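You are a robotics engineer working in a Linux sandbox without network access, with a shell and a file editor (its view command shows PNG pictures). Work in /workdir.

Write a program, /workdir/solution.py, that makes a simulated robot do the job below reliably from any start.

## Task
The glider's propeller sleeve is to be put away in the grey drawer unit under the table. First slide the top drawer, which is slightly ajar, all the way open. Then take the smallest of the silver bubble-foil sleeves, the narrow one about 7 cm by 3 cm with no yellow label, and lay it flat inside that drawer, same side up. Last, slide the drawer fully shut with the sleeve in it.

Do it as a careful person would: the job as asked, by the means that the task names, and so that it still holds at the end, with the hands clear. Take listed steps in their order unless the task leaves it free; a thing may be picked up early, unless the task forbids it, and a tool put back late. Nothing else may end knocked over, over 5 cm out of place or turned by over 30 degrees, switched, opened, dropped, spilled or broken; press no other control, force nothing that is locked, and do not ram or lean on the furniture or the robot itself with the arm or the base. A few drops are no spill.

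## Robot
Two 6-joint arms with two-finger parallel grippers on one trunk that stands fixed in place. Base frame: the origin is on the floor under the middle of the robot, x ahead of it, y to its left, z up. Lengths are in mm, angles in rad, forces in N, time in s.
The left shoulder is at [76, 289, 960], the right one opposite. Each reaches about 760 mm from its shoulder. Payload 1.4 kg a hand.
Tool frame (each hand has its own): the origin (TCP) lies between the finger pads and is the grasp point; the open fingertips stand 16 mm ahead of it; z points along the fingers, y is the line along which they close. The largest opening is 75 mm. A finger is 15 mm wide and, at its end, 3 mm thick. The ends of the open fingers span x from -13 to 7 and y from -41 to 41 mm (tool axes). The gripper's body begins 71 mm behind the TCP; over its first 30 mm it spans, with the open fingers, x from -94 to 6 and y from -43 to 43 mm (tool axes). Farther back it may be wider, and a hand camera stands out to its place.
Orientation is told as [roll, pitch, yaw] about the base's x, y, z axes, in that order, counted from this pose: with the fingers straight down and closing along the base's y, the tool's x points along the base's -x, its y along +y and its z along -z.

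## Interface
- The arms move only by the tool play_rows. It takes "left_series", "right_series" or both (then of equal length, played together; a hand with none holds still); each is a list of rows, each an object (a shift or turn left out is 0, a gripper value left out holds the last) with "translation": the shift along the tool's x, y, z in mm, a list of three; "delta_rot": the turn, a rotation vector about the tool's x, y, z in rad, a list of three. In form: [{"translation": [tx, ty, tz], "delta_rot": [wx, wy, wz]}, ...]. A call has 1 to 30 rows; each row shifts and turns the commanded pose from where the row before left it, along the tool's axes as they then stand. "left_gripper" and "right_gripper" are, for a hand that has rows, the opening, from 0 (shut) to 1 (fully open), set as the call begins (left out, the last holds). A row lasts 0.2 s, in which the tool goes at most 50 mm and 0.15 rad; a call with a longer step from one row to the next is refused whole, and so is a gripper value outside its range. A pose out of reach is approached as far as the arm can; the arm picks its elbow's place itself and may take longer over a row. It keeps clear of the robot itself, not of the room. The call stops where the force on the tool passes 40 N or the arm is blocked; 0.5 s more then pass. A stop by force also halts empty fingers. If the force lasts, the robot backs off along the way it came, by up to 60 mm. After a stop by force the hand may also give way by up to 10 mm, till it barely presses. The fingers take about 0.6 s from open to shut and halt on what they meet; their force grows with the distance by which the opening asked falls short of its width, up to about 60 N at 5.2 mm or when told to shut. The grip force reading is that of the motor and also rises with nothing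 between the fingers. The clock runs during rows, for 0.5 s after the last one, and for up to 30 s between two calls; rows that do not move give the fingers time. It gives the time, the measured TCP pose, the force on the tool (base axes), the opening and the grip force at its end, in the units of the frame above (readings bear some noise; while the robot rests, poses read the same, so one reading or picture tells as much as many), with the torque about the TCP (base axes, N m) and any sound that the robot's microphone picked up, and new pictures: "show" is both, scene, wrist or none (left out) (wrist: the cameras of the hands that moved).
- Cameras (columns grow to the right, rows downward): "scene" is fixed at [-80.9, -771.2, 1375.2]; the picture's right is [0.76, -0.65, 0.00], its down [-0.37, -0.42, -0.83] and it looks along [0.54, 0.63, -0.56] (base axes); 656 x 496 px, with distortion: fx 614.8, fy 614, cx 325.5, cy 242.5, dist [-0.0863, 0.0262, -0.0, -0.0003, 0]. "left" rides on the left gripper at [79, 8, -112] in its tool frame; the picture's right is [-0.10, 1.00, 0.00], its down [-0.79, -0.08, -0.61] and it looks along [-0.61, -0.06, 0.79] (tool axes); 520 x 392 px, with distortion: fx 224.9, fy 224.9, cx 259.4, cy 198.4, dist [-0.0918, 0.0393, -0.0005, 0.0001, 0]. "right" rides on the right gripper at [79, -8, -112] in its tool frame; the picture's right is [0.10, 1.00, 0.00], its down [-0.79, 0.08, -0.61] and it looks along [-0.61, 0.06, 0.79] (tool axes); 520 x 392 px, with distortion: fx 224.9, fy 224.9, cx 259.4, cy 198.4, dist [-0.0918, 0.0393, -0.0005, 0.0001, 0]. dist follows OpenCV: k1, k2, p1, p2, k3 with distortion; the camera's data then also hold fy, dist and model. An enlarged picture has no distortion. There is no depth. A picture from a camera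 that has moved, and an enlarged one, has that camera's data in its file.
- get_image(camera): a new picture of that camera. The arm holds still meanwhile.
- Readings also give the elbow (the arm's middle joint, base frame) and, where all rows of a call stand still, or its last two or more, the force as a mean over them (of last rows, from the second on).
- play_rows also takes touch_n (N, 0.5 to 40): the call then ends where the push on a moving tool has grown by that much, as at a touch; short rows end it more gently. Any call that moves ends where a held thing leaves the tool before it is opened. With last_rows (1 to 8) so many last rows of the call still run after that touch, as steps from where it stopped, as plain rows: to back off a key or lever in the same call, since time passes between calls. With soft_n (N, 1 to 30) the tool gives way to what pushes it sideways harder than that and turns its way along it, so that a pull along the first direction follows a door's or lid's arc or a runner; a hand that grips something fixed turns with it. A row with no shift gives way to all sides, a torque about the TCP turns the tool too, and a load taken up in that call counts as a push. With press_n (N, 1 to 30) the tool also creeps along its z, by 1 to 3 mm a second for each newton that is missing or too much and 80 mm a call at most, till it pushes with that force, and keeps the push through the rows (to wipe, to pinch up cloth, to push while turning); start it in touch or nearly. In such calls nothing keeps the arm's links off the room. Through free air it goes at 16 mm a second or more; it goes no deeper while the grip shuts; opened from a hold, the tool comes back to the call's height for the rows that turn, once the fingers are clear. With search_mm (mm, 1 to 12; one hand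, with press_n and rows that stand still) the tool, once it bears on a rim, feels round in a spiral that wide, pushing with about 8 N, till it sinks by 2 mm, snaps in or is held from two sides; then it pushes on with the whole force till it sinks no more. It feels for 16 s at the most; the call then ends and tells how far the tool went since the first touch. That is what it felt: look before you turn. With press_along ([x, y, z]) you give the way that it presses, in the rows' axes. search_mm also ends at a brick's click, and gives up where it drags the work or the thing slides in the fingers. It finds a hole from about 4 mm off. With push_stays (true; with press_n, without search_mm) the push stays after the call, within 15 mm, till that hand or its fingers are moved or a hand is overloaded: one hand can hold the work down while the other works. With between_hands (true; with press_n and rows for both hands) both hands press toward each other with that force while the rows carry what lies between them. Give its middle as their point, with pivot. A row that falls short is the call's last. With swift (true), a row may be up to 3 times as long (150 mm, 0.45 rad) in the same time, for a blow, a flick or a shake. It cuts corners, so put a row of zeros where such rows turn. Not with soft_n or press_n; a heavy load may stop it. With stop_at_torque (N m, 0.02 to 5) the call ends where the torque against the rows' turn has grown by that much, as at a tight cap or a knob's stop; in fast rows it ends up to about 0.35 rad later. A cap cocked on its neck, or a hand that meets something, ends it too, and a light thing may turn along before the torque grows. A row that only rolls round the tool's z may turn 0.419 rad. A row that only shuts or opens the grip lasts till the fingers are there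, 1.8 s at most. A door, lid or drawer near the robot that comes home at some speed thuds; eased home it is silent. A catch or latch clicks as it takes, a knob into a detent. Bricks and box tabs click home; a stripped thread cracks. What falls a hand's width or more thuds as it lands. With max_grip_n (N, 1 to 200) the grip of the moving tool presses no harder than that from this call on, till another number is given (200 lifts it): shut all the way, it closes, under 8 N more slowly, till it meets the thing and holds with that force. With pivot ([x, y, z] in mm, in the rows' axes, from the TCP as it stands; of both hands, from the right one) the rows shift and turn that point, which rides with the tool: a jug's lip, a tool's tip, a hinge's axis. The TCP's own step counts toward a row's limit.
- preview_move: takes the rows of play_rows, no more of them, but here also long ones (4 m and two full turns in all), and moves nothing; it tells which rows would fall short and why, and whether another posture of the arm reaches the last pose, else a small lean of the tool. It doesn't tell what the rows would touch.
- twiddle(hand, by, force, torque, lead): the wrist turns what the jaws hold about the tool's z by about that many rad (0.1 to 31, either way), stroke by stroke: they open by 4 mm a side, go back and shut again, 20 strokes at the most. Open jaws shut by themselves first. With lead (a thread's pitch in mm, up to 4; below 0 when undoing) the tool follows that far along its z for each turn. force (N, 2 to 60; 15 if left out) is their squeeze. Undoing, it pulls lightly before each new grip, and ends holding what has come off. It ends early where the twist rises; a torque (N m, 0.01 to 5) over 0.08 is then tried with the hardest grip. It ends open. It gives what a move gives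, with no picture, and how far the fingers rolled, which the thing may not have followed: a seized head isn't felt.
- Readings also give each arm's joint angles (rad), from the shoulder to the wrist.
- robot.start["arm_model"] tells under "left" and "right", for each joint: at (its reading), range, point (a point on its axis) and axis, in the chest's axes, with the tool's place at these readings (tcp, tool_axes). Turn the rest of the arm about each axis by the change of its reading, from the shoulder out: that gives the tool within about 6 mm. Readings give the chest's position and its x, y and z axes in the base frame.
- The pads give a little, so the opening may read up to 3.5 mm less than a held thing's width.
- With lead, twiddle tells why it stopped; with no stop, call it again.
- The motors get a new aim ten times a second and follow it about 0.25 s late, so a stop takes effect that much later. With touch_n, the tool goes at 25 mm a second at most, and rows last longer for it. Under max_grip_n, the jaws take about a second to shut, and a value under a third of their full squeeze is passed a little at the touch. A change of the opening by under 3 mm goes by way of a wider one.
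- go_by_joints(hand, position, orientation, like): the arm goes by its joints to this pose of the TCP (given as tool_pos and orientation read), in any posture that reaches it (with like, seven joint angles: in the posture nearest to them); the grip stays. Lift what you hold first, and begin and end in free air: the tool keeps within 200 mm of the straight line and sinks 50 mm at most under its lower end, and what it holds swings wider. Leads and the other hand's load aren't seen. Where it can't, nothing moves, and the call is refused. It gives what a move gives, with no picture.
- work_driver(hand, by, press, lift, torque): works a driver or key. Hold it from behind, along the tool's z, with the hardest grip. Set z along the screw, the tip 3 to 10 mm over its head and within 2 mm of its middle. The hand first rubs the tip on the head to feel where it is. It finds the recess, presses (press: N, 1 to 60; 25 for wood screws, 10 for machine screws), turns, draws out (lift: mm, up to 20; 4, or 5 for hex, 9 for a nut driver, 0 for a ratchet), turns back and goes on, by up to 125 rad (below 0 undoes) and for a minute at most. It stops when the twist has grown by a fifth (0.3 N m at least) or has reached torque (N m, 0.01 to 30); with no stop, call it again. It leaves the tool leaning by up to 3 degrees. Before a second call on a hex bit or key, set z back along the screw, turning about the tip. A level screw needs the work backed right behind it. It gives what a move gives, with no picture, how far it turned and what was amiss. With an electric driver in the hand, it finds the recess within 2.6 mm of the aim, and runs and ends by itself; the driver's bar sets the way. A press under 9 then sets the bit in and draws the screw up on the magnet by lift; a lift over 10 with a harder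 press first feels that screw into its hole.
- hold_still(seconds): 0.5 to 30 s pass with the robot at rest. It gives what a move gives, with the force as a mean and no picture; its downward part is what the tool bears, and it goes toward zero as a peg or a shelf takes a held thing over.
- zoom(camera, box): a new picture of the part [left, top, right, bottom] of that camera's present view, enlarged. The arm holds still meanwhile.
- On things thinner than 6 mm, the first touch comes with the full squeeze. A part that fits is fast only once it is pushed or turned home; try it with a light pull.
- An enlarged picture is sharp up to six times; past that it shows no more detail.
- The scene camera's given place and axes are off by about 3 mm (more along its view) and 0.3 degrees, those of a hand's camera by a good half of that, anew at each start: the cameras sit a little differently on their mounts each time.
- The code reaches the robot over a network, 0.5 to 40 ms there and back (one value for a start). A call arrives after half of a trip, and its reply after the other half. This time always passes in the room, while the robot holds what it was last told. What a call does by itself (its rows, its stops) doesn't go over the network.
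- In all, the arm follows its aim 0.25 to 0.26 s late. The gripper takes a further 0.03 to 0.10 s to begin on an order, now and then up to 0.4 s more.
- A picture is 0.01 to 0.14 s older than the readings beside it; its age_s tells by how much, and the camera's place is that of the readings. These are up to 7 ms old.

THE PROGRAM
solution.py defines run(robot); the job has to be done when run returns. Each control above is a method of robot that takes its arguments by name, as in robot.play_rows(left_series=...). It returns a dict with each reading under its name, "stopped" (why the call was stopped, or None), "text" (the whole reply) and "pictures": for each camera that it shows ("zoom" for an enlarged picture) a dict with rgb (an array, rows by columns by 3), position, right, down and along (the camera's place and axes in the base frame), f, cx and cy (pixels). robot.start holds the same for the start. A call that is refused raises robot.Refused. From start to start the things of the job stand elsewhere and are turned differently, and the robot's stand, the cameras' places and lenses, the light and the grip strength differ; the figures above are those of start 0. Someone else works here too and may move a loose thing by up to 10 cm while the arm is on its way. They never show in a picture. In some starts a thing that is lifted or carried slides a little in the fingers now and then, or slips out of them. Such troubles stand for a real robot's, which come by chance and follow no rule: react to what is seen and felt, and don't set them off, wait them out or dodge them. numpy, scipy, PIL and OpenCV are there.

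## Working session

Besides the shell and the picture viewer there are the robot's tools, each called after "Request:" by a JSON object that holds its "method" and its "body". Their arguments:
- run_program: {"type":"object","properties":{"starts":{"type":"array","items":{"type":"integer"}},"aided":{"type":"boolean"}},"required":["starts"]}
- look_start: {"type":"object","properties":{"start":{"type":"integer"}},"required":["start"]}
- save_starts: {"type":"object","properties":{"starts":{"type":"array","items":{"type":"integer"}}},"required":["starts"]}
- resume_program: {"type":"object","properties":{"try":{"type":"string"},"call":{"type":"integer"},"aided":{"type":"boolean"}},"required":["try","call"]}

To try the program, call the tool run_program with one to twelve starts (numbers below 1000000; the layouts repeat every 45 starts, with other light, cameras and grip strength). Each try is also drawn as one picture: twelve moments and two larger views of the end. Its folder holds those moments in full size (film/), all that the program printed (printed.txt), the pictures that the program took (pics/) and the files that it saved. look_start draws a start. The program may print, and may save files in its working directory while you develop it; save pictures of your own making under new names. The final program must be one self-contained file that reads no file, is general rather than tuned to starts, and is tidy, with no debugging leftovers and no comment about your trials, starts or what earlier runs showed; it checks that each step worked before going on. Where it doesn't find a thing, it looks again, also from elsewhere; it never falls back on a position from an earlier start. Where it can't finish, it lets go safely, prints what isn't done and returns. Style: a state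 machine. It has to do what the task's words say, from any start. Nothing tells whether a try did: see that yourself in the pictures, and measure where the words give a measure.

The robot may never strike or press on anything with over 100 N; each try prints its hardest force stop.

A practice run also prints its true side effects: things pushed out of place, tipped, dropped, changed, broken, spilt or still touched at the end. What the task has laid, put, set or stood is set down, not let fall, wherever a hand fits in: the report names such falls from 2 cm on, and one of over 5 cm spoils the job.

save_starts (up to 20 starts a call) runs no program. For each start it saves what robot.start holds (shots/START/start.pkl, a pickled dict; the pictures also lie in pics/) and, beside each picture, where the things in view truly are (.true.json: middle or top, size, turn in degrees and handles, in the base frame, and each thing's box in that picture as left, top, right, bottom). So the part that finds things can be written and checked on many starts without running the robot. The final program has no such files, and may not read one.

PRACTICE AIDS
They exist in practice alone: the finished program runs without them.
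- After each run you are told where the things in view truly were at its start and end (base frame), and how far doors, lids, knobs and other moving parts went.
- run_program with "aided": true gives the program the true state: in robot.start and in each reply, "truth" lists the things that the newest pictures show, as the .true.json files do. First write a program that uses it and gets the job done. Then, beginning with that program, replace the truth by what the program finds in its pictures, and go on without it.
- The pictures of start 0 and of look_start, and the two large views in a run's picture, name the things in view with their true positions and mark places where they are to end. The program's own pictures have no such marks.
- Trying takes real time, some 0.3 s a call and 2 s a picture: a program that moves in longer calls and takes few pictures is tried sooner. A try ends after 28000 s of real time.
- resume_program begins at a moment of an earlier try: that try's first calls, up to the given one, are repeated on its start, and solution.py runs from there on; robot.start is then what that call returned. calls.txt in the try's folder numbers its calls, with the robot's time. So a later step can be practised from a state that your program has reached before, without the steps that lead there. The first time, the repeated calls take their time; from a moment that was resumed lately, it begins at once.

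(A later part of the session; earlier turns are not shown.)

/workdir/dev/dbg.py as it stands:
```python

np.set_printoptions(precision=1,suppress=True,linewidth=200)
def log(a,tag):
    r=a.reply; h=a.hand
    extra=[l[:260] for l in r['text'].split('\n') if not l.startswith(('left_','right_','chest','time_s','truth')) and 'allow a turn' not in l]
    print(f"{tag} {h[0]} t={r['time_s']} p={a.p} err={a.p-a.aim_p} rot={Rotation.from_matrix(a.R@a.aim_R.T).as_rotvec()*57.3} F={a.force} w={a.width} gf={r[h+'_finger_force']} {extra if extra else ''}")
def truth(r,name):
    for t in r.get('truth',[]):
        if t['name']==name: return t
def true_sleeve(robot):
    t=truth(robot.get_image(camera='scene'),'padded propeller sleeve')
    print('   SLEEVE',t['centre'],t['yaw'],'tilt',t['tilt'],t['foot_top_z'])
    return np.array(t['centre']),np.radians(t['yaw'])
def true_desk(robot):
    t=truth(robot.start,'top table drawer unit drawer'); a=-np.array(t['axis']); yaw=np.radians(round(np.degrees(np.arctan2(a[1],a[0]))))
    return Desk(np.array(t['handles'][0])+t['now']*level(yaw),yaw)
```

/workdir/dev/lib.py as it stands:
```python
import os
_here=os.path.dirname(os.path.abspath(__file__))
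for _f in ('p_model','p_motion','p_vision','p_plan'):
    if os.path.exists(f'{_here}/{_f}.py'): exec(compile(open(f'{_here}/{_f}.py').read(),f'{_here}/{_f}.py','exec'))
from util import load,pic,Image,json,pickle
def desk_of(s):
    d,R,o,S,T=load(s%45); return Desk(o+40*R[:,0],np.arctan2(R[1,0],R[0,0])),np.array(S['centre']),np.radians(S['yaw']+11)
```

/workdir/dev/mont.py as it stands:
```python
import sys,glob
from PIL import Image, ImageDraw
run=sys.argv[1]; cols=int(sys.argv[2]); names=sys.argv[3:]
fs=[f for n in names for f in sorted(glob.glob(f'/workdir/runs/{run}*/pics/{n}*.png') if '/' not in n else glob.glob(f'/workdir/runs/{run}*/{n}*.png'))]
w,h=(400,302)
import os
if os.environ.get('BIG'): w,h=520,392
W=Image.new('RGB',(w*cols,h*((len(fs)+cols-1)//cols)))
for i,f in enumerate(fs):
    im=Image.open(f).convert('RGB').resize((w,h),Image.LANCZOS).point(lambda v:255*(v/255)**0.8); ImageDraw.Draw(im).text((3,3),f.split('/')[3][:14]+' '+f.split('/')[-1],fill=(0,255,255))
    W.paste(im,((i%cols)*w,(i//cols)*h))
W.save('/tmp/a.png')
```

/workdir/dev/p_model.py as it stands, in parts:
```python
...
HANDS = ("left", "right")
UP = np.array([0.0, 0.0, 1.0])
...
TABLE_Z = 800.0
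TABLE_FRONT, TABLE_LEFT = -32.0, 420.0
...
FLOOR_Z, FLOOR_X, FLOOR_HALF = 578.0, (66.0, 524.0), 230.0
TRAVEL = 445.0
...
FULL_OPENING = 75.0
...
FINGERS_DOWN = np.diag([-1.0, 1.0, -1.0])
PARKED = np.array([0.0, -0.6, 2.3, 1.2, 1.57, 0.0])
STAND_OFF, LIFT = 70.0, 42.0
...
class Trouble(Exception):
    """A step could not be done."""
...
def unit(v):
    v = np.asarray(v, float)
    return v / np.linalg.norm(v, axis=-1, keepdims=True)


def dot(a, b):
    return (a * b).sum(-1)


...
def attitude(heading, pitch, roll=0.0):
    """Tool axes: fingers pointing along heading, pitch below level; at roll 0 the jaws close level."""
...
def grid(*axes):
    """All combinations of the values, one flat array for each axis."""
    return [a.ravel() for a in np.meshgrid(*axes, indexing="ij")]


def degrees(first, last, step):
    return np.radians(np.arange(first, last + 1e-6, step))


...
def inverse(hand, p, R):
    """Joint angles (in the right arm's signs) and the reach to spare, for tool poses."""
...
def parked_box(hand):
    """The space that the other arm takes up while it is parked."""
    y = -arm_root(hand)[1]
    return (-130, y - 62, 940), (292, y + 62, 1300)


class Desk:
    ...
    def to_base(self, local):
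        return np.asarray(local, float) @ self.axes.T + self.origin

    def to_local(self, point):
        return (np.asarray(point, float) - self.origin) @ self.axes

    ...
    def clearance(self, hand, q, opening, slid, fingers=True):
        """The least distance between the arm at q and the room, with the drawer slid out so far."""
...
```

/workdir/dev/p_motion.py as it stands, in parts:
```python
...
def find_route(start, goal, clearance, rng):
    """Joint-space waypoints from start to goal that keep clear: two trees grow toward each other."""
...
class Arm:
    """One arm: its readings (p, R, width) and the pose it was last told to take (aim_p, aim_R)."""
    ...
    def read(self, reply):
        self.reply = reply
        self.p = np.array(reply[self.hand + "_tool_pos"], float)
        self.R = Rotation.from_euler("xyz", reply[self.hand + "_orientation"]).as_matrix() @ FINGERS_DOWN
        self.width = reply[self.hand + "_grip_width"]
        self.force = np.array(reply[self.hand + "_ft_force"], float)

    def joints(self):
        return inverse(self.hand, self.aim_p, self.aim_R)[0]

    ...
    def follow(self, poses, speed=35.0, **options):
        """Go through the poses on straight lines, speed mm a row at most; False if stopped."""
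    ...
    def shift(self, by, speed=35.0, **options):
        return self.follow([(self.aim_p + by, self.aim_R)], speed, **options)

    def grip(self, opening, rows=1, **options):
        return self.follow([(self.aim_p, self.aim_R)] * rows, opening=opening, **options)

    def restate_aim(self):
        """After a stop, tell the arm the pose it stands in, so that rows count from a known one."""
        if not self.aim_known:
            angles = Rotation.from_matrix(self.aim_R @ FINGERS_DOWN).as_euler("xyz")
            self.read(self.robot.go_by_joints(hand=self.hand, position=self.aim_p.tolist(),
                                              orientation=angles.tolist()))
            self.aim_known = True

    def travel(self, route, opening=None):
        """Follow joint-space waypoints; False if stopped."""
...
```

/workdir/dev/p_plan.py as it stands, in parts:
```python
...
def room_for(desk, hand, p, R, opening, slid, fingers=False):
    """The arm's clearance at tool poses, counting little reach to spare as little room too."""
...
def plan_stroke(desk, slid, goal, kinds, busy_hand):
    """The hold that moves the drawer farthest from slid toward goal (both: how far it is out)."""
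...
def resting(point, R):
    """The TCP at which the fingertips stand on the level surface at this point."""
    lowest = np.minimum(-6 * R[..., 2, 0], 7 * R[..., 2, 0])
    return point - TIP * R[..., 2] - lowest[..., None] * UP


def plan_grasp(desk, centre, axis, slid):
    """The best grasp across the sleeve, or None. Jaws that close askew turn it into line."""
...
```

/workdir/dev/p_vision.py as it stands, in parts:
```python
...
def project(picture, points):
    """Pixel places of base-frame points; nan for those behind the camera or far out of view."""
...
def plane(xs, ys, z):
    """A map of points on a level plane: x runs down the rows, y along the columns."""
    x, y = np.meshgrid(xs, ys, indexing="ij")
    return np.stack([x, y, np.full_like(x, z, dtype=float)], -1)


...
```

```bash
cd /workdir/dev; python3 - <<'E'
s=open('/workdir/dev/p_model.py').read()
s=s.replace("PARKED = np.array([0.0, -0.6, 2.3, 1.2, 1.57, 0.0])","PARKED = np.array([0.0, -0.95, 2.3, 1.4, 1.57, 0.0])")
s=s.replace("return (-130, y - 62, 940), (292, y + 62, 1300)","return (-200, y - 62, 960), (240, y + 62, 1300)")
open('/workdir/dev/p_model.py','w').write(s)
s=open('/workdir/dev/p_motion.py').read()
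s=s.replace('''    def restate_aim(self):''','''    def creep(self, way, limit, step=4.0):
        """Go on in short steps until the tool no longer follows; False if nothing is met."""
        push, stalls = -dot(self.force, way), 0
        for _ in range(int(limit / step)):
            before = self.p
            if not self.shift(step * way):
                return bool(self.reply["stopped"])
            stalls = stalls + 1 if dot(self.p - before, way) < 0.33 * step else 0
            if stalls == 2 or (stalls and -dot(self.force, way) - push > 14):
                return True
        return False

    def restate_aim(self):''')
open('/workdir/dev/p_motion.py','w').write(s)
E
cat > p_main.py <<'E'


# ------------------------------------------------------------------------------- state machine

class Job:
    """Each state is a method that does one step, checks it and returns the next state."""

    def __init__(self, robot):
        self.robot = robot
        self.arms = {hand: Arm(robot, hand) for hand in HANDS}
        self.arm = None
        self.rng = np.random.default_rng(0)
        self.desk = self.sleeve = self.grasp = None
        self.slid = 0.0
        self.todo = ["open the drawer", "lay the sleeve in the drawer", "shut the drawer"]

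    def run(self):
        state, visits = self.survey, Counter()
        try:
            while state:
                visits[state.__name__] += 1
                if visits[state.__name__] > 12:
                    raise Trouble(f"'{state.__name__}' did not succeed")
                state = state()
        except (Trouble, self.robot.Refused) as trouble:
            print(f"Stopped: {trouble}. Not done: {'; '.join(self.todo)}.")

    # moving

    def go(self, p, R, opening=None):
        self.go_joints(inverse(self.arm.hand, p, R)[0], opening)

    def go_joints(self, q, opening=None):
        arm = self.arm
        for _ in range(3):
            arm.restate_aim()
            width = max(arm.opening, opening or 0)
            route = find_route(arm.joints(), q, lambda q: self.desk.clearance(arm.hand, q, width, self.slid), self.rng)
            if arm.travel(route, opening):
                return
        raise Trouble("the arm is held up on its way")

    def park(self):
        if self.arm:
            self.go_joints(PARKED)
        self.arm = None

    def use(self, hand):
        if self.arm and self.arm.hand != hand:
            self.park()
        self.arm = self.arms[hand]
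        return self.arm

    def move_drawer(self, goal, kinds):
        """One stroke toward goal; True once the drawer has met its stop there."""
        stroke = plan_stroke(self.desk, self.slid, goal, kinds, self.arm and self.arm.hand)
        arm = self.use(stroke.hand)
        way = self.desk.inward * (1 if goal == 0 else -1)
        self.go(stroke.p + stroke.back, stroke.R, stroke.opening)
        hold = stroke.p + self.see_hold(stroke)
        arm.follow([(hold + stroke.back, stroke.R), (hold, stroke.R)], 12)
        if stroke.kind != "panel":
            arm.grip(0, max_grip_n=25, show="wrist")
            if not 7 < arm.width < 19:
                arm.grip(stroke.opening)
                arm.shift(stroke.back, 15)
                return False
            arm.shift(dot(arm.p - arm.aim_p, stroke.R[:, 1]) * stroke.R[:, 1])
        start, before = arm.p, self.slid
        length = abs(stroke.end - self.slid)
        arm.shift(max(length - 25 * stroke.last, 0) * way, 14)
        met = stroke.last and arm.creep(way, 70)
        self.slid = before + dot(start - arm.p, self.desk.inward)
        if stroke.kind != "panel":
            arm.shift(-dot(arm.aim_p - arm.p, way) * 0.7 * way)
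            arm.grip(stroke.opening, show="wrist")
        arm.shift(stroke.back, 15, show="wrist")
        return met and abs(self.slid - goal) < 30

    # states

    def survey(self):
        for arm in self.arms.values():
            arm.travel([arm.joints(), PARKED])
        self.see_desk()
        return self.open_drawer

    def open_drawer(self):
        if not self.move_drawer(TRAVEL, ("handle", "wall")):
            return self.open_drawer
        self.slid = TRAVEL
        self.todo.pop(0)
        return self.inspect_drawer

    def inspect_drawer(self):
        self.see_floor()
        return self.find_sleeve

    def find_sleeve(self):
        self.park()
        self.see_sleeve()
        return self.pick_up

    def pick_up(self):
        grasp = plan_grasp(self.desk, *self.sleeve, self.slid)
        if grasp is None:
            return self.shut_drawer
        arm = self.use(grasp.hand)
        self.see_sleeve_closely(grasp)
        self.go(grasp.p + LIFT * UP, grasp.R, FULL_OPENING)
        arm.grip(FULL_OPENING, show="wrist")
        arm.follow([(grasp.p, grasp.R)], 8)
        arm.creep(-UP, 40, 5)
        arm.grip(FULL_OPENING, show="wrist")
        arm.grip(0, max_grip_n=10, show="wrist")
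        arm.follow([(grasp.p + LIFT * UP, grasp.R)], 10, show="wrist")
        if not 12 < arm.width < 36:
            arm.grip(FULL_OPENING)
            return self.find_sleeve
        self.grasp = grasp
        return self.lay_down

    def lay_down(self):
        arm = self.arm
        path = plan_carry(self.desk, self.grasp, self.spots)
        arm.follow(path[:-1], 22, show="wrist")
        arm.follow(path[-1:], 8)
        arm.creep(-UP, 45, 5)
        arm.grip(50, rows=2, show="wrist")
        arm.follow([(path[-1][0] + 70 * UP, path[-1][1])], 10, show="wrist")
        self.todo.pop(0)
        return self.shut_drawer

    def shut_drawer(self):
        if not self.move_drawer(0.0, ("panel", "wall")):
            return self.shut_drawer
        self.slid = 0.0
        self.todo.pop(0)
        return self.finish

    def finish(self):
        self.park()


def run(robot):
    Job(robot).run()
E
cat >> p_plan.py <<'E'


def blend(poses, step=20.0):
    """Points and tool axes along the straight lines through the poses."""
    points, axes = [], []
    for (p0, R0), (p1, R1) in zip(poses, poses[1:]):
        twist = Rotation.from_matrix(R0.T @ R1).as_rotvec()
        t = np.linspace(0, 1, 2 + int(max(np.linalg.norm(p1 - p0) / step, np.linalg.norm(twist) / 0.1)))[:, None]
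        points.append(p0 + t * (p1 - p0))
        axes.append(R0 @ Rotation.from_rotvec(t * twist).as_matrix())
    return np.vstack(points), np.vstack(axes)


def plan_carry(desk, grasp, spots):
    """Poses that take the held sleeve low across the table and down onto one of the free spots."""
    k, swing, pitch = grid(np.arange(len(spots)), degrees(-90, 90, 15), degrees(50, 110, 6))
    heading = grasp.heading + swing
    R = attitude(heading, pitch)
    p = resting(desk.to_base(spots[k] - [TRAVEL, 0, 0]), R)
    room = np.minimum(*(room_for(desk, grasp.hand, p + rise * UP, R, 50, TRAVEL) for rise in (0, 90)))
    cost = (150 * np.abs(pitch - max(grasp.pitch, 0.95)) + 10 * np.abs(swing) - 2 * np.minimum(room, 35)
            + 0.05 * np.linalg.norm(p - grasp.p, axis=-1))
    lifted = grasp.p + LIFT * UP
    here = desk.to_local(lifted)
    for i in np.argsort(cost)[:400]:
        if room[i] < 14:
            continue
        there = desk.to_local(p[i])
        if here[2] < TABLE_Z:
            ways = [[(p[i] + 50 * UP, R[i])]]
        else:
            edge = desk.to_base([min(here[0], TABLE_FRONT + 40), np.clip(here[1], -150, 150), here[2]])
            ways = [[(edge, attitude(grasp.heading + share * swing[i], grasp.pitch + share * (pitch[i] - grasp.pitch))),
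                     (desk.to_base([there[0], there[1], height]), R[i]), (p[i] + 50 * UP, R[i])]
                    for share in (1, 0.5, 0) for height in (here[2] - 60, here[2] + 10)]
        for way in ways:
            points, axes = blend([(lifted, grasp.R)] + way)
            if room_for(desk, grasp.hand, points, axes, 25, TRAVEL, fingers=True).min() > 10:
                return way + [(p[i], R[i])]
    raise Trouble("no way into the drawer for the sleeve")
E
cat > aid.py <<'E'

import json, pickle
def _wrap_state(name):
    f=getattr(Job,name)
    def g(self,*a):
        print('==',name); r=f(self,*a); return r
    g.__name__=name; setattr(Job,name,g)
_play=Arm.play
VERB=[True]
def play(self,rows,opening=None,**o):
    r=_play(self,rows,opening,**o)
    if VERB[0] or not r: log(self,f'  {len(rows)}r{" show" if "show" in o else ""}')
    return r
Arm.play=play
def drawer_now(robot):
    t=truth(robot.get_image(camera='scene'),'top table drawer unit drawer'); return t and t['now']
def see_desk(self):
    self.desk=true_desk(self.robot); self.slid=40.0
    P=self.robot.get_image(camera='scene')['pictures']['scene']
    self.true=true_desk(self.robot)
def see_hold(self,stroke):
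    print('STROKE',stroke.kind,stroke.hand,self.slid,'->',stroke.end,stroke.last)
    self.robot.get_image(camera=stroke.hand)
    return np.zeros(3)
def see_floor(self):
    x,y=grid(np.arange(120,400,30.),[130,160])
    self.spots=np.stack([x,y,0*x+FLOOR_Z],-1)
    arm=self.arm
    x,y,z,h,pt=grid([-330,-280,-230,-180],[-80,0,80],[800,850],degrees(-60,60,30),degrees(90,125,11))
    p=self.desk.to_base(np.stack([x,y,z],-1)); R=attitude(self.desk.yaw+h,pt)
    room=room_for(self.desk,arm.hand,p,R,75,445,True)
    cam=p+R@np.array([79,0,-112.]); al=R@np.array([-.61,0,.79])
    ray=self.desk.to_base([-190,0,578])-cam
    sc=np.where(room>20,dot(unit(ray),al)*3-unit(ray)[:,2],-9); k=sc.argmax()
    self.go(p[k],R[k],75); self.robot.get_image(camera=arm.hand)
def see_sleeve(self):
    r=self.robot.get_image(camera='scene'); P=r['pictures']['scene']
    t=truth(r,'padded propeller sleeve'); self.sleeve=(np.array(t['centre']),np.radians(t['yaw']+11)); print('SLEEVE',t['centre'],t['yaw']+11,'drawer',(truth(r,'top table drawer unit drawer') or {}).get('now'))
    uv=project(P,self.desk.to_base(plane([-40,260],[-60,430],800).reshape(-1,3)))
    lo=np.clip(uv.min(0),0,[655,495]); hi=np.clip(uv.max(0),0,[655,495])
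    self.robot.zoom(camera='scene',box=[int(v) for v in (*lo,*hi)])
def see_sleeve_closely(self,g):
    print('GRASP',g.hand,np.degrees([g.heading,g.pitch,g.skew]),g.off)
    c=self.sleeve[0]
    pt,dist,roll,lean=grid(degrees(35,110,5),[70,90,110,130,160,200],[0.],degrees(0,30,10))
    R=attitude(g.heading,pt,roll); v=R@np.stack([-np.sin(lean),0*lean,np.cos(lean)],-1)[...,None]
    p=c-dist[:,None]*v[...,0]
    room=room_for(self.desk,g.hand,p,R,75,445,True)
    cam=p+R@np.array([79,0,-112.]); ray=c-cam
    sc=np.where(room>20,-unit(ray)[:,2]*300-dist*0.6-40*np.abs(pt-g.pitch),-1e3); k=sc.argmax()
    print('LOOK',np.degrees([pt[k],lean[k],np.arcsin(-unit(ray)[k,2])]),dist[k],sc[k])
    self.go(p[k],R[k],75); r=self.robot.get_image(camera=g.hand)
    t=truth(r,'padded propeller sleeve'); print('SLEEVE',t and (t['centre'],t['yaw']+11))
for f in (see_desk,see_hold,see_floor,see_sleeve,see_sleeve_closely): setattr(Job,f.__name__,f)
for n in 'survey open_drawer inspect_drawer find_sleeve pick_up lay_down shut_drawer finish'.split(): _wrap_state(n)
E
cat > mk.sh <<'E'
#!/bin/sh
cd /workdir/dev; cat p_model.py p_motion.py p_vision.py p_plan.py p_main.py "$@" > ../solution.py; python3 -c "import ast;ast.parse(open('/workdir/solution.py').read())"
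E
chmod +x mk.sh; ./mk.sh dbg.py aid.py
cat > t_carry.py <<'E'
from lib import *
import time
x,y=grid(np.arange(120,400,30.),[130,160]); spots=np.stack([x,y,0*x+FLOOR_Z],-1)
for s in range(45):
    D,c,yaw=desk_of(s); g=plan_grasp(D,c,yaw,445)
    if g is None: continue
    t=time.time()
    try:
        w=plan_carry(D,g,spots); p,R=w[-1]; o=f'{D.to_local(p)[:2]+[445,0]} p{np.degrees(np.arcsin(-R[2,2])):.0f}'
    except Trouble: o='FAIL'
    print(s,g.hand[0],f'p{np.degrees(g.pitch):.0f}',o,round(time.time()-t,1),end=' | ' if s%4<3 else '\n')
E
python3 t_carry.py
```

```text
0 l p54 FAIL 6.4 | 2 l p18 FAIL 3.3 | 3 l p54 [321.1 130.6] p56 0.4
4 l p22 [321.2 128.3] p56 0.3 | 5 l p46 [321.1 130.8] p56 0.4 | 6 l p14 [292.2 155.7] p56 0.2 | 7 l p82 [267.5 128.8] p80 0.2
8 l p38 [321.2 131.7] p56 0.3 | 9 l p62 [321.1 131.2] p56 1.1 | 10 l p82 [268.  128.1] p80 0.2 | 11 r p50 [300.5 151.1] p56 0.2
12 l p82 [267.2 130.1] p80 0.4 | 13 l p50 [321.3 132.2] p56 0.4 | 14 l p58 [218.6 132.5] p56 0.4 | 15 l p26 [261.2 131.9] p56 0.2
16 l p46 [321.2 128.6] p56 0.5 | 17 r p18 [236.3 120.4] p50 0.0 | 18 r p70 [295.6 125.9] p68 0.2 | 19 l p82 [268.1 128. ] p80 0.2
20 l p14 [292.9 154.5] p56 0.3 | 21 l p42 [321.4 132.3] p56 0.4 | 22 l p62 [321.4 127.7] p56 0.9 | 23 l p66 [292.9 132.4] p62 0.5
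24 l p82 [268.3 127.8] p80 0.2 | 25 l p82 [267.6 128.5] p80 0.2 | 26 r p34 [321.4 127.7] p56 0.4 | 27 l p82 [267.9 128.2] p80 0.3
28 l p42 [327.3 139.9] p50 2.8 | 29 l p82 [267.2 130.1] p80 0.3 | 30 l p82 [300.9 162.6] p80 0.4 | 31 l p46 [321.1 130.9] p56 0.4
32 l p46 [321.2 131.7] p56 0.4 | 33 l p30 [321.1 129.5] p56 0.3 | 34 l p82 [300.  162.8] p80 0.4 | 35 r p22 [293.8 153.6] p56 0.2
37 l p38 [321.3 132.2] p56 0.4 | 38 l p82 [267.9 128.1] p80 0.2 | 39 l p46 [321.2 131.7] p56 0.4
40 l p82 [267.6 128.6] p80 0.3 | 41 l p42 [321.1 130.8] p56 0.4 | 42 l p82 [267.3 129.2] p80 0.2 | 43 l p42 [321.5 157.2] p56 0.3
44 l p78 [267.2 129.7] p80 0.3 | 
```

```bash
cd /workdir/dev; python3 - <<'E'
s=open('/workdir/dev/p_plan.py').read()
i=s.index('def plan_carry')
s=s[:i]+'''def is_clear(desk, hand, poses):
    return room_for(desk, hand, *blend(poses), 25, TRAVEL, fingers=True).min() > 11


def plan_carry(desk, grasp, spots):
    """Poses that take the held sleeve low across the table and down onto one of the free spots."""
    lifted = (grasp.p + LIFT * UP, grasp.R)
    here = desk.to_local(lifted[0])
    leads = [[lifted]]
    if here[2] > TABLE_Z:
        y, swing, pitch = grid(np.clip(here[1], -150, [150, 200]), degrees(-75, 75, 15), degrees(14, 110, 8))
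        p = desk.to_base(np.stack([0 * y + min(here[0], TABLE_FRONT + 20), y, 0 * y + here[2]], -1))
        R = attitude(grasp.heading + swing, pitch)
        room = room_for(desk, grasp.hand, p, R, 25, TRAVEL, fingers=True)
        cost = 20 * np.abs(swing) + 20 * np.abs(pitch - grasp.pitch) + 0.2 * y - np.minimum(room, 30)
        leads = ([lifted, (p[i], R[i])] for i in np.argsort(cost) if room[i] > 14)
        leads = list(itertools.islice((lead for lead in leads if is_clear(desk, grasp.hand, lead)), 6))
    k, swing, pitch = grid(np.arange(len(spots)), degrees(-90, 90, 15), degrees(50, 110, 6))
    R = attitude(grasp.heading + swing, pitch)
    p = resting(desk.to_base(spots[k] - [TRAVEL, 0, 0]), R)
    room = np.minimum(*(room_for(desk, grasp.hand, p + rise * UP, R, 50, TRAVEL) for rise in (0, 90)))
    cost = (150 * np.abs(pitch - max(grasp.pitch, 0.87)) + 10 * np.abs(swing) - 2 * np.minimum(room, 35)
            + 0.05 * np.linalg.norm(p - grasp.p, axis=-1))
    for i in [i for i in np.argsort(cost) if room[i] > 14][:100]:
        for lead, drop in itertools.product(leads, (70, 0)):
            height = max(here[2] - drop - p[i, 2], 50)
            way = lead + [(p[i] + height * UP, R[i]), (p[i] + 45 * UP, R[i])]
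            if is_clear(desk, grasp.hand, way):
                return way[1:] + [(p[i], R[i])]
    raise Trouble("no way into the drawer for the sleeve")
'''
open('/workdir/dev/p_plan.py','w').write(s)
E
python3 t_carry.py; ./mk.sh dbg.py aid.py
```

```text
0 l p54 [321.1 129.4] p56 0.2 | 2 l p18 [289.9 132.1] p50 0.1 | 3 l p54 [321.1 130.6] p56 0.4
4 l p22 [319.9 128. ] p50 0.3 | 5 l p46 [319.8 130.9] p50 0.4 | 6 l p14 [321. 155.] p50 0.2 | 7 l p82 [267.5 128.8] p80 0.2
8 l p38 [319.9 132. ] p50 0.3 | 9 l p62 [292.6 131. ] p62 0.4 | 10 l p82 [268.  128.1] p80 0.2 | 11 r p50 [300.5 149.7] p50 0.2
12 l p82 [267.2 130.1] p80 0.4 | 13 l p50 [320.  132.5] p50 0.4 | 14 l p58 [218.6 132.5] p56 0.4 | 15 l p26 [289.9 132.1] p50 0.2
16 l p46 [322.  153.5] p50 0.3 | 17 r p18 [236.3 120.4] p50 0.0 | 18 r p70 [295.6 125.9] p68 0.2 | 19 l p82 [268.1 128. ] p80 0.2
20 l p14 [321.9 153.7] p50 0.3 | 21 l p42 [320.1 132.7] p50 0.4 | 22 l p62 [292.7 128.1] p62 0.3 | 23 l p66 [294.3 132. ] p68 0.4
24 l p82 [268.3 127.8] p80 0.2 | 25 l p82 [267.6 128.5] p80 0.2 | 26 r p34 [320.1 157.3] p50 0.4 | 27 l p82 [267.9 128.2] p80 0.3
28 l p42 [320.1 157.3] p50 0.2 | 29 l p82 [267.2 130.1] p80 0.3 | 30 l p82 [300.9 162.6] p80 0.5 | 31 l p46 [319.8 131.1] p50 0.4
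32 l p46 [319.9 132. ] p50 0.4 | 33 l p30 [319.7 129.5] p50 0.4 | 34 l p82 [300.  162.8] p80 0.5 | 35 r p22 [292.9 152.6] p50 0.2
37 l p38 [320.  132.5] p50 0.4 | 38 l p82 [267.9 128.1] p80 0.2 | 39 l p46 [319.9 132. ] p50 0.4
40 l p82 [267.6 128.6] p80 0.3 | 41 l p42 [319.8 130.9] p50 0.4 | 42 l p82 [267.3 129.2] p80 0.3 | 43 l p42 [320.2 156.8] p50 0.3
44 l p78 [267.2 129.7] p80 0.3 | 
```

Request:
{"method": "run_program", "body": {"starts": [0], "aided": true}}

```text
start 0: the program ran to its end; ended at 149 s after 88 calls; force stops 1, the hardest at 40 N; side effects: none; picture: runs/012_start0/film.png
truly, at the start (base frame, mm): top table drawer unit drawer middle [837.0, -140.0, 588.0], slid to 40.0 (shut 0.0, open 445.0); padded propeller sleeve middle [661.0, 233.0, 804.0], turned -7.0 degrees
truly, at the end (base frame, mm): top table drawer unit drawer middle [877.0, -140.0, 588.0], slid to -0.0 (shut 0.0, open 445.0); padded propeller sleeve middle [974.0, -9.0, 583.0], turned -10.0 degrees
truly, parts that move: top table drawer unit drawer slides from 0 (shut) to 445 (open) mm: 40 at the start, 0 to 445 on the way, -0 at the end; vice screw bar turns from 0 (shut) to 200 (open) degrees: -0 at the start, -0 to -0 on the way, -0 at the end; second table drawer unit drawer slides from 0 (shut) to 445 (open) mm: 0 at the start, 0 to 0 on the way, 0 at the end; third table drawer unit drawer slides from 0 (shut) to 445 (open) mm: 0 at the start, 0 to 0 on the way, 0 at the end; calibrate button slides from 0 (shut) to 2 (open) mm: -0 at the start, -0 to -0 on the way, -0 at the end; throttle stick turns from -28 (shut) to 28 (open) degrees: -28 at the start, -28 to -28 on the way, -28 at the end; transmitter power switch slides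 from 0 (shut) to 12 (open) mm: 0 at the start, 0 to 0 on the way, 0 at the end; aileron stick turns from -28 (shut) to 28 (open) degrees: -0 at the start, -0 to -0 on the way, -0 at the end
ut_drawer
  24r l t=119.9 p=[380.1  24.4 609.5] err=[ 0.1  4.4 -5.7] rot=[ 0.8  0.7 -0.1] F=[ 1.3 -1.  -1.2] w=0.0 gf=33.6 
STROKE panel left 240.89999999999998 -> 60.89999999999998 False
  4r l t=121.3 p=[415.8  17.7 618.2] err=[ 0.8 -2.3  3. ] rot=[-0.4 -0.6  0.1] F=[-2.4  0.6  2.9] w=0.0 gf=32.8 
  13r l t=124.4 p=[584.6  15.9 611.4] err=[-10.4  -4.1  -3.8] rot=[ 0.8  1.5 -0.6] F=[-10.5   4.4   6.5] w=0.0 gf=33.8 
  3r show l t=125.6 p=[555.6  23.5 606.6] err=[-4.4  3.5 -8.6] rot=[ 0.8  0.9 -0.2] F=[ 5.2 -3.4 -4.5] w=0.0 gf=33.6 
== shut_drawer
  16r l t=130.1 p=[545.9  17.2 615.9] err=[-1.5 -2.8  3.1] rot=[ 0.   0.3 -0.4] F=[-0.3 -0.7  1.8] w=0.0 gf=32.5 
STROKE panel left 72.09999999999997 -> 0.0 True
  4r l t=131.5 p=[582.5  16.3 620.1] err=[ 0.1 -3.7  7.3] rot=[-0.8 -0.6  0.3] F=[-3.4  2.   4.6] w=0.0 gf=33.6 
  4r l t=132.8 p=[625.   14.9 616.5] err=[-4.5 -5.1  3.7] rot=[-0.5  0.1 -0.3] F=[-11.    3.5   8.5] w=0.0 gf=33.0 
  1r l t=133.6 p=[629.6  14.9 616.7] err=[-3.9 -5.1  3.9] rot=[-0.5 -0.  -0.2] F=[-7.9  2.3  5.8] w=0.0 gf=33.1 
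  1r l t=134.3 p=[634.5  14.6 616. ] err=[-3.  -5.4  3.2] rot=[-0.6 -0.1 -0.2] F=[-8.2  1.8  6.6] w=0.0 gf=33.6 
  1r l t=135.1 p=[638.2  14.4 615.3] err=[-3.3 -5.6  2.5] rot=[-0.6  0.  -0.2] F=[-6.3  1.9  3.1] w=0.0 gf=33.4 
  1r l t=135.8 p=[641.9  14.3 614.8] err=[-3.6 -5.7  2. ] rot=[-0.5  0.1 -0.3] F=[-8.8  2.9  7.6] w=0.0 gf=33.0 
  1r l t=136.6 p=[645.9  14.2 614.9] err=[-3.6 -5.8  2.1] rot=[-0.5  0.1 -0.2] F=[-6.6  1.8  5.6] w=0.0 gf=33.1 
  1r l t=137.3 p=[652.5  15.9 617.1] err=[-1.  -4.1  4.3] rot=[-0.7 -0.1 -0.1] F=[-5.4  2.3  4.5] w=0.0 gf=33.0 ['heard: click']
  1r l t=138.0 p=[659.3  17.  620.1] err=[ 1.8 -3.   7.3] rot=[-0.9 -0.6  0.1] F=[-5.7  2.   5.2] w=0.0 gf=33.0 
  1r l t=138.8 p=[661.5  17.1 618.4] err=[ 0.  -2.9  5.6] rot=[-0.8 -0.4  0.1] F=[-16.6   6.2  12.3] w=0.0 gf=33.2 
  1r l t=139.8 p=[661.5  15.5 616.6] err=[-4.  -4.5  3.8] rot=[-0.6 -0.1  0. ] F=[ 1.  -0.7 -2.1] w=0.0 gf=0.0 ['stops so far: 1, the hardest at 40 N', 'stopped in row 1 (left hand): the force on the tool passed its limit at 40 N (the readings are from after the stop); the commanded pose is now the measured one']
  3r show l t=141.0 p=[623.5  18.5 607.4] err=[-3.   3.  -9.2] rot=[ 0.6  0.9 -0.3] F=[ 5.4 -2.3 -6.1] w=0.0 gf=0.0 ['stops so far: 1, the hardest at 40 N']
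== finish
  30r l t=148.5 p=[144.6 302.5 989. ] err=[2.7 2.6 2. ] rot=[ 0.  -0.5  0.2] F=[-0.1 -1.1 -0.3] w=0.0 gf=0.0 ['stops so far: 1, the hardest at 40 N']
```

```bash
cd /workdir/runs/012_start0; cut -c1-150 printed.txt | head -84; ls pics | grep png | tr '\n' ' '
```

```text
== survey
  14r l t=3.4 p=[144.3 301.2 989.7] err=[2.4 1.3 2.7] rot=[ 0.1 -0.4  0.1] F=[ 1.3 -1.7  2.3] w=75.0 gf=0.0 
  11r r t=6.2 p=[ 141.9 -301.5  989.8] err=[ 0.  -1.4  2.8] rot=[0.  0.4 0.2] F=[ 1.  -2.4  0.8] w=75.0 gf=0.0 
== open_drawer
  22r r t=11.5 p=[ 562.2 -142.9  662.5] err=[ 0.4 -2.9  4.2] rot=[0.1 0.3 0.1] F=[-5.5 -2.3  5.7] w=36.0 gf=0.0 
STROKE handle right 40.0 -> 260.0 False
  7r r t=13.5 p=[ 602.8 -138.3  606.9] err=[0.8 1.7 5.9] rot=[ 0.1 -0.4 -0.1] F=[-8.7 -3.9  6.1] w=36.0 gf=0.1 
  1r show r t=15.4 p=[ 598.6 -139.7  602.9] err=[-3.4  0.3  1.9] rot=[ 0.5  0.7 -0.9] F=[-1.4  0.8  1.8] w=12.3 gf=21.2 
  1r r t=16.2 p=[ 598.2 -139.6  602.7] err=[-2.4  0.4  2.7] rot=[ 0.6  0.7 -1. ] F=[-1.6  0.7  2.9] w=12.2 gf=21.4 
  16r r t=19.9 p=[ 393.6 -139.2  602.7] err=[13.   0.8  2.7] rot=[ 1.7 -2.4 -1.5] F=[ 5.  -0.8 -0.3] w=11.9 gf=23.2 
  1r r t=20.7 p=[ 394.9 -140.2  602.5] err=[ 5.2 -0.2  2.5] rot=[ 1.6 -2.4 -1.7] F=[-2.2 -1.9  1.2] w=11.9 gf=23.6 
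  1r show r t=21.6 p=[ 388.3 -144.   598.4] err=[-1.4 -4.  -1.6] rot=[-0.2  0.1 -0.4] F=[-1.3 -0.3 -1. ] w=35.9 gf=0.0 
  5r show r t=23.2 p=[ 349.1 -141.6  656.9] err=[-0.5 -1.6 -0.5] rot=[-0.   0.7  0.5] F=[ 1.8 -0.5 -5.5] w=35.9 gf=0.0 
== open_drawer
  23r r t=28.6 p=[ 489.9 -379.3  686.9] err=[-2.5 -2.3  3.3] rot=[-0.1  0.4  0. ] F=[ 0.9 -0.1  1. ] w=65.9 gf=0.1 
STROKE wall right 244.60000000000002 -> 445.0 True
  7r r t=30.6 p=[ 524.2 -378.9  625.9] err=[-3.2 -1.9  2.9] rot=[0.1 0.4 0.2] F=[-4.   0.2  4.9] w=65.9 gf=0.1 
  1r show r t=34.2 p=[ 527.2 -375.9  626. ] err=[-0.2  1.1  3. ] rot=[ 0.7 -0.  -1.1] F=[0.1 0.6 0.9] w=12.5 gf=20.0 
  1r r t=34.9 p=[ 527.1 -376.2  625.9] err=[-0.3 -0.3  2.9] rot=[ 0.8 -0.  -1. ] F=[-1.8  0.5  2.1] w=12.4 gf=21.5 
  13r r t=38.1 p=[ 366.1 -375.8  625. ] err=[14.1  0.1  2. ] rot=[ 1.2 -2.6 -1.5] F=[ 4.1  1.4 -1.1] w=12.3 gf=21.5 
  1r r t=38.8 p=[ 363.7 -375.6  625.5] err=[15.7  0.3  2.5] rot=[ 1.2 -2.6 -1.6] F=[6.9 1.  0.2] w=12.3 gf=20.8 
  1r r t=39.6 p=[ 359.5 -375.7  625.2] err=[15.5  0.2  2.2] rot=[ 1.4 -2.6 -1.5] F=[4.6 1.7 0.7] w=12.3 gf=21.2 
  1r r t=40.3 p=[ 355.8 -375.8  625.4] err=[15.8  0.1  2.4] rot=[ 1.5 -2.6 -1.5] F=[ 7.   2.3 -0.6] w=12.3 gf=21.0 
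  1r r t=41.1 p=[ 352.6 -375.7  625.2] err=[16.6  0.2  2.2] rot=[ 1.6 -2.6 -1.5] F=[6.9 0.4 0.3] w=12.3 gf=21.5 
  1r r t=41.8 p=[ 349.3 -375.7  625.2] err=[17.3  0.2  2.2] rot=[ 1.6 -2.6 -1.5] F=[ 7.   0.7 -0.9] w=12.3 gf=21.5 
  1r r t=42.6 p=[ 343.6 -375.8  625.6] err=[15.6  0.1  2.6] rot=[ 1.6 -2.5 -1.4] F=[ 5.1  2.4 -0.4] w=12.3 gf=21.8 
  1r r t=43.3 p=[ 338.8 -375.6  625.5] err=[14.8  0.3  2.5] rot=[ 1.7 -2.4 -1.4] F=[ 6.8  2.1 -0.8] w=12.3 gf=21.6 
  1r r t=44.0 p=[ 335.2 -375.5  625.7] err=[15.2  0.4  2.7] rot=[ 1.6 -2.4 -1.5] F=[6.9 1.6 0.5] w=12.3 gf=21.0 
  1r r t=44.8 p=[ 330.3 -375.4  625.9] err=[14.3  0.5  2.9] rot=[ 1.7 -2.4 -1.4] F=[ 6.   2.2 -0.1] w=12.3 gf=21.4 
  1r r t=45.5 p=[ 325.8 -375.6  625.9] err=[13.8  0.3  2.9] rot=[ 1.7 -2.2 -1.3] F=[ 5.7  2.6 -0.3] w=12.4 gf=21.7 
  1r r t=46.3 p=[ 324.4 -375.7  626. ] err=[16.4  0.2  3. ] rot=[ 1.8 -2.4 -1.4] F=[ 6.8  1.4 -0.3] w=12.3 gf=21.5 
  1r r t=47.0 p=[ 320.7 -375.3  625.9] err=[16.7  0.6  2.9] rot=[ 1.7 -2.4 -1.5] F=[6.4 1.5 0. ] w=12.3 gf=21.1 
  1r r t=47.8 p=[ 317.9 -375.2  626. ] err=[17.9  0.7  3. ] rot=[ 1.8 -2.6 -1.4] F=[ 7.   2.4 -0.3] w=12.3 gf=21.5 
  1r r t=48.5 p=[ 317.7 -375.4  626. ] err=[21.7  0.5  3. ] rot=[ 2.  -3.3 -1.5] F=[ 8.6  2.6 -0.6] w=12.4 gf=21.8 
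  1r r t=49.3 p=[ 317.6 -375.5  626.1] err=[25.6  0.4  3.1] rot=[ 2.1 -3.9 -1.3] F=[10.1  4.5 -2.7] w=12.4 gf=21.7 
  1r r t=50.0 p=[ 320.6 -375.2  625.6] err=[10.7  0.7  2.6] rot=[ 1.8 -3.  -0.9] F=[-2.1  0.6  6.2] w=12.4 gf=21.7 
  1r show r t=51.1 p=[ 311.4 -377.9  621.4] err=[ 1.5 -2.  -1.6] rot=[ 0.2 -0.3 -0.2] F=[-0.8  0.6  1.5] w=65.8 gf=0.1 
  5r show r t=52.7 p=[ 274.9 -377.1  681.2] err=[-0.  -1.2 -2.4] rot=[-0.2  0.4 -0.1] F=[ 0.3  2.  -6. ] w=65.8 gf=0.1 
== inspect_drawer
  23r r t=58.0 p=[ 461.  -143.3  850.6] err=[-1.  -3.3  0.6] rot=[-0.3 -0.2  0.1] F=[-5.1 -0.7  0.2] w=74.8 gf=0.0 
== find_sleeve
  24r r t=63.6 p=[ 146.1 -299.2  990.1] err=[4.2 0.9 3.1] rot=[ 0.5 -0.8 -0.2] F=[1.1 2.6 2. ] w=74.8 gf=0.0 
SLEEVE [661.0, 233.0, 804.0] 4.0 drawer 445.0
== pick_up
GRASP left [ 4. 54.  0.] 0
LOOK [65.  10.  38.3] 70 136.09458099792806
  21r l t=68.6 p=[618.5 228.  868. ] err=[-2.4 -2.2  6.7] rot=[-0.5 -0.2 -0.8] F=[ 0.4 -0.7  0.4] w=75.0 gf=0.0 
SLEEVE ([661.0, 233.0, 804.0], 4.0)
  4r l t=70.0 p=[655.1 230.2 850.7] err=[-1.8 -2.5 -7.9] rot=[-0.4  1.  -0.1] F=[14.2 -2.3 -0.2] w=75.0 gf=0.0 
  1r show l t=70.8 p=[654.5 230.3 849.6] err=[-2.4 -2.4 -9. ] rot=[-0.4  1.1 -0.1] F=[ 7.6 -1.4 -0.9] w=75.0 gf=0.0 
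  6r l t=72.5 p=[659.6 229.7 826.1] err=[ 2.7 -3.   9.5] rot=[-0.5 -0.8 -0. ] F=[-9.8  1.1  1.9] w=75.0 gf=0.1 
  1r l t=73.3 p=[660.5 229.5 822.6] err=[ 3.6 -3.2 11. ] rot=[-0.5 -0.8 -0. ] F=[ 5.3 -0.7  2.5] w=75.0 gf=0.2 
  1r l t=74.0 p=[660.1 229.8 822. ] err=[ 3.2 -2.9 15.4] rot=[-0.5 -0.8 -0. ] F=[ 2.8 -1.9  4.4] w=75.0 gf=0.0 
  1r l t=74.8 p=[660.2 229.6 821.3] err=[ 3.3 -3.1 19.7] rot=[-0.3 -1.2 -0. ] F=[ 4.6 -3.   7.6] w=74.9 gf=0.0 
  1r show l t=75.5 p=[660.2 229.5 821.4] err=[ 3.3 -3.2 19.8] rot=[-0.3 -1.2 -0. ] F=[ 4.8 -1.8  6.8] w=74.9 gf=0.0 
  1r show l t=79.8 p=[661.  237.4 820.3] err=[ 4.1  4.7 18.7] rot=[ 1.1 -1.4  0.6] F=[-0.6  0.   6.1] w=22.8 gf=6.4 
  6r show l t=81.6 p=[653.7 235.7 844.5] err=[ -3.2   3.  -14.1] rot=[0.7 1.4 0.1] F=[ 0.3 -0.2 -2.9] w=22.7 gf=6.6 
== lay_down
  25r show l t=87.4 p=[519.1  -9.5 645. ] err=[1.  1.1 4.8] rot=[ 0.2 -0.2  0. ] F=[-8.1  8.4  4.5] w=22.8 gf=6.2 
  6r l t=89.2 p=[519.9 -10.  600.8] err=[1.8 0.6 5.6] rot=[ 0.1 -0.4  0.1] F=[-5.7  5.5  4.9] w=22.7 gf=6.4 
  1r l t=90.4 p=[522.8 -12.2 600.4] err=[ 4.7 -1.6 10.2] rot=[-0.1 -0.4  0. ] F=[-2.9  2.   3.6] w=22.4 gf=12.1 
  1r l t=91.2 p=[523.7 -13.6 600.5] err=[ 5.6 -3.  15.3] rot=[ 0.  -0.4  0.1] F=[-1.2  1.1  4.3] w=22.4 gf=11.7 
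  2r show l t=93.2 p=[525.  -12.7 601.2] err=[ 6.9 -2.1 16. ] rot=[ 0.  -0.5  0.2] F=[0.2 0.  0. ] w=50.4 gf=0.0 
  8r show l t=95.3 p=[517.7  -8.  660.4] err=[-0.4  2.6 -4.8] rot=[0.3 0.2 0. ] F=[ 5.  -2.3 -3.4] w=50.4 gf=0.0 
== shut_drawer
  14r l t=99.0 p=[292.6 100.4 679.5] err=[ 0.6  3.4 -4.1] rot=[0.4 0.4 0.1] F=[ 1.  -1.9 -2.9] w=66.4 gf=0.0 
STROKE wall left 445.0 -> 225.0 False
  7r l t=101.0 p=[328.2  98.3 626.4] err=[1.2 1.3 3.4] rot=[-0.2 -0.   0.3] F=[-1.5 -0.4  3.5] w=66.4 gf=0.0 
  1r show l t=105.0 p=[330.5  92.8 626.5] err=[ 3.5 -4.2  3.5] rot=[-0.7 -0.4 -1.4] F=[ 0.8 -2.1  0.5] w=12.3 gf=21.6 
  1r l t=105.8 p=[330.1  92.  626.7] err=[ 3.1 -0.8  3.7] rot=[-0.1 -0.4 -1.4] F=[-1.7  1.5  3. ] w=12.0 gf=23.5 
  16r l t=109.5 p=[534.2  94.1 625.6] err=[-12.8   1.3   2.6] rot=[ 1.   2.9 -1.3] F=[-10.6   4.    7.7] w=12.0 gf=24.1 
  1r l t=110.3 p=[534.   93.5 626. ] err=[-4.   0.7  3. ] rot=[ 0.7  1.6 -1.4] F=[ 3.9 -2.4  4.7] w=11.9 gf=24.0 
  1r show l t=111.4 p=[538.2  92.4 625.9] err=[ 0.2 -0.4  2.9] rot=[-0.1  0.2 -0.9] F=[ 0.5 -0.4  2. ] w=66.0 gf=0.0 
  5r show l t=113.0 p=[500.4  95.6 676.6] err=[-2.6  2.8 -7. ] rot=[-0.1  1.  -0.3] F=[ 5.3 -3.5 -5.3] w=66.0 gf=0.1 
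== shut_drawer
  24r l t=119.9 p=[380.1  24.4 609.5] err=[ 0.1  4.4 -5.7] rot=[ 0.8  0.7 -0.1] F=[ 1.3 -1.  -1.2] w=0.0 gf=33.6 
STROKE panel left 240.89999999999998 -> 60.89999999999998 False
  4r l t=121.3 p=[415.8  17.7 618.2] err=[ 0.8 -2.3  3. ] rot=[-0.4 -0.6  0.1] F=[-2.4  0.6  2.9] w=0.0 gf=32.8 
  13r l t=124.4 p=[584.6  15.9 611.4] err=[-10.4  -4.1  -3.8] rot=[ 0.8  1.5 -0.6] F=[-10.5   4.4   6.5] w=0.0 gf=33.8 
  3r show l t=125.6 p=[555.6  23.5 606.6] err=[-4.4  3.5 -8.6] rot=[ 0.8  0.9 -0.2] F=[ 5.2 -3.4 -4.5] w=0.0 gf=33.6 
== shut_drawer
  16r l t=130.1 p=[545.9  17.2 615.9] err=[-1.5 -2.8  3.1] rot=[ 0.   0.3 -0.4] F=[-0.3 -0.7  1.8] w=0.0 gf=32.5 
STROKE panel left 72.09999999999997 -> 0.0 True
  4r l t=131.5 p=[582.5  16.3 620.1] err=[ 0.1 -3.7  7.3] rot=[-0.8 -0.6  0.3] F=[-3.4  2.   4.6] w=0.0 gf=33.6 
000_left.png 000_right.png 000_scene.png 004_scene.png 007_right.png 009_right.png 014_right.png 015_right.png 018_right.png 020_right.png 043_right.png 044_right.png 047_right.png 050_scene.png 051_zoom.png 054_left.png 056_left.png 062_left.png 063_left.png 065_left.png 066_left.png 071_left.png 073_left.png 076_left.png 078_left.png 083_left.png 085_left.png 088_left.png 091_left.png 094_left.png 107_left.png 
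```

View /workdir/runs/012_start0/film.png

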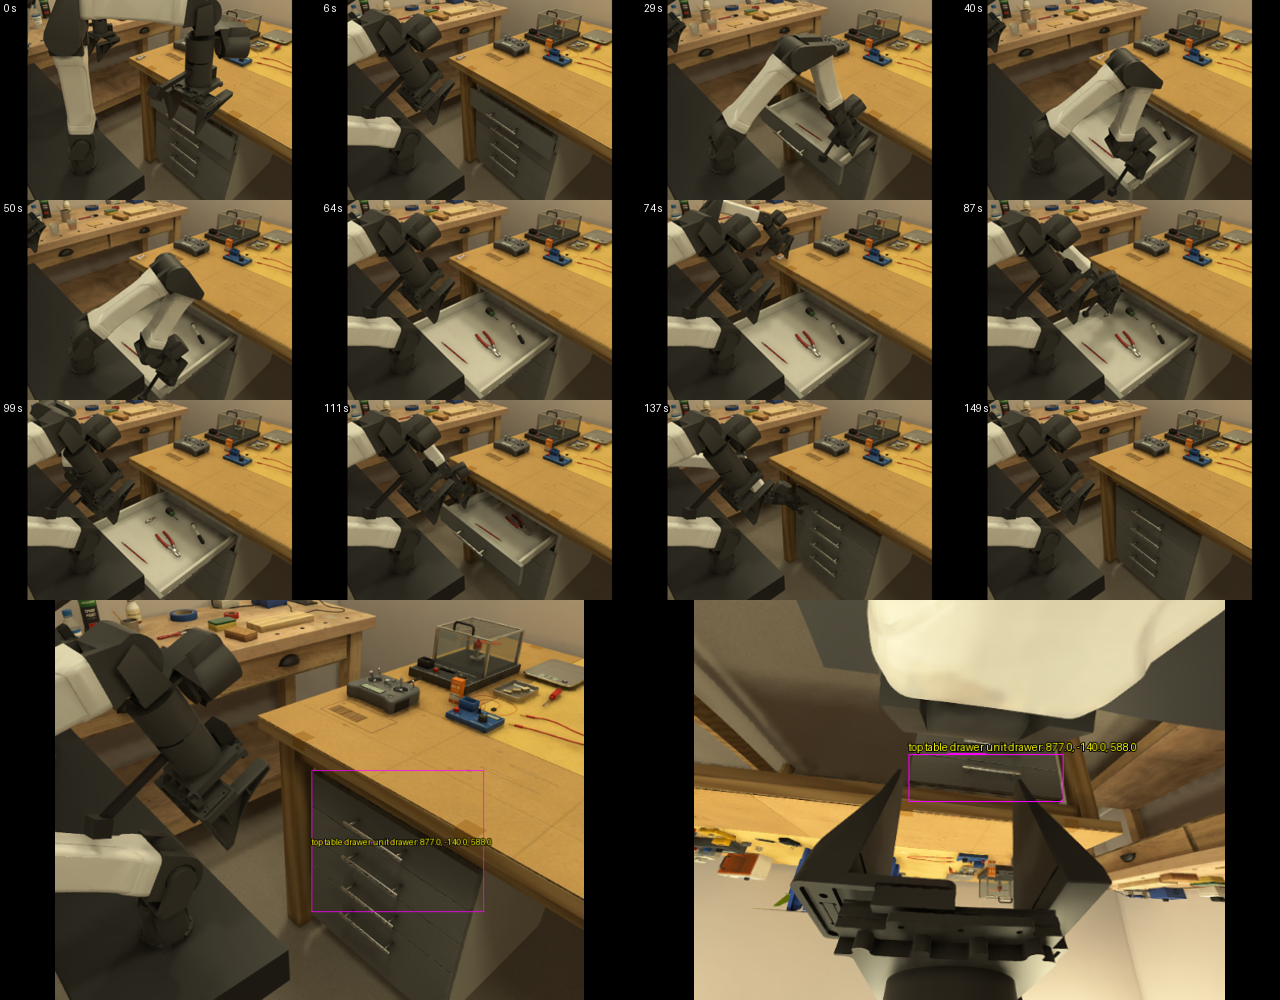

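```bash
cd /workdir/dev; BIG=1 python3 mont.py 012 3 007 018 047 054 056 062 063 065 073
```

```text
(no output)
```

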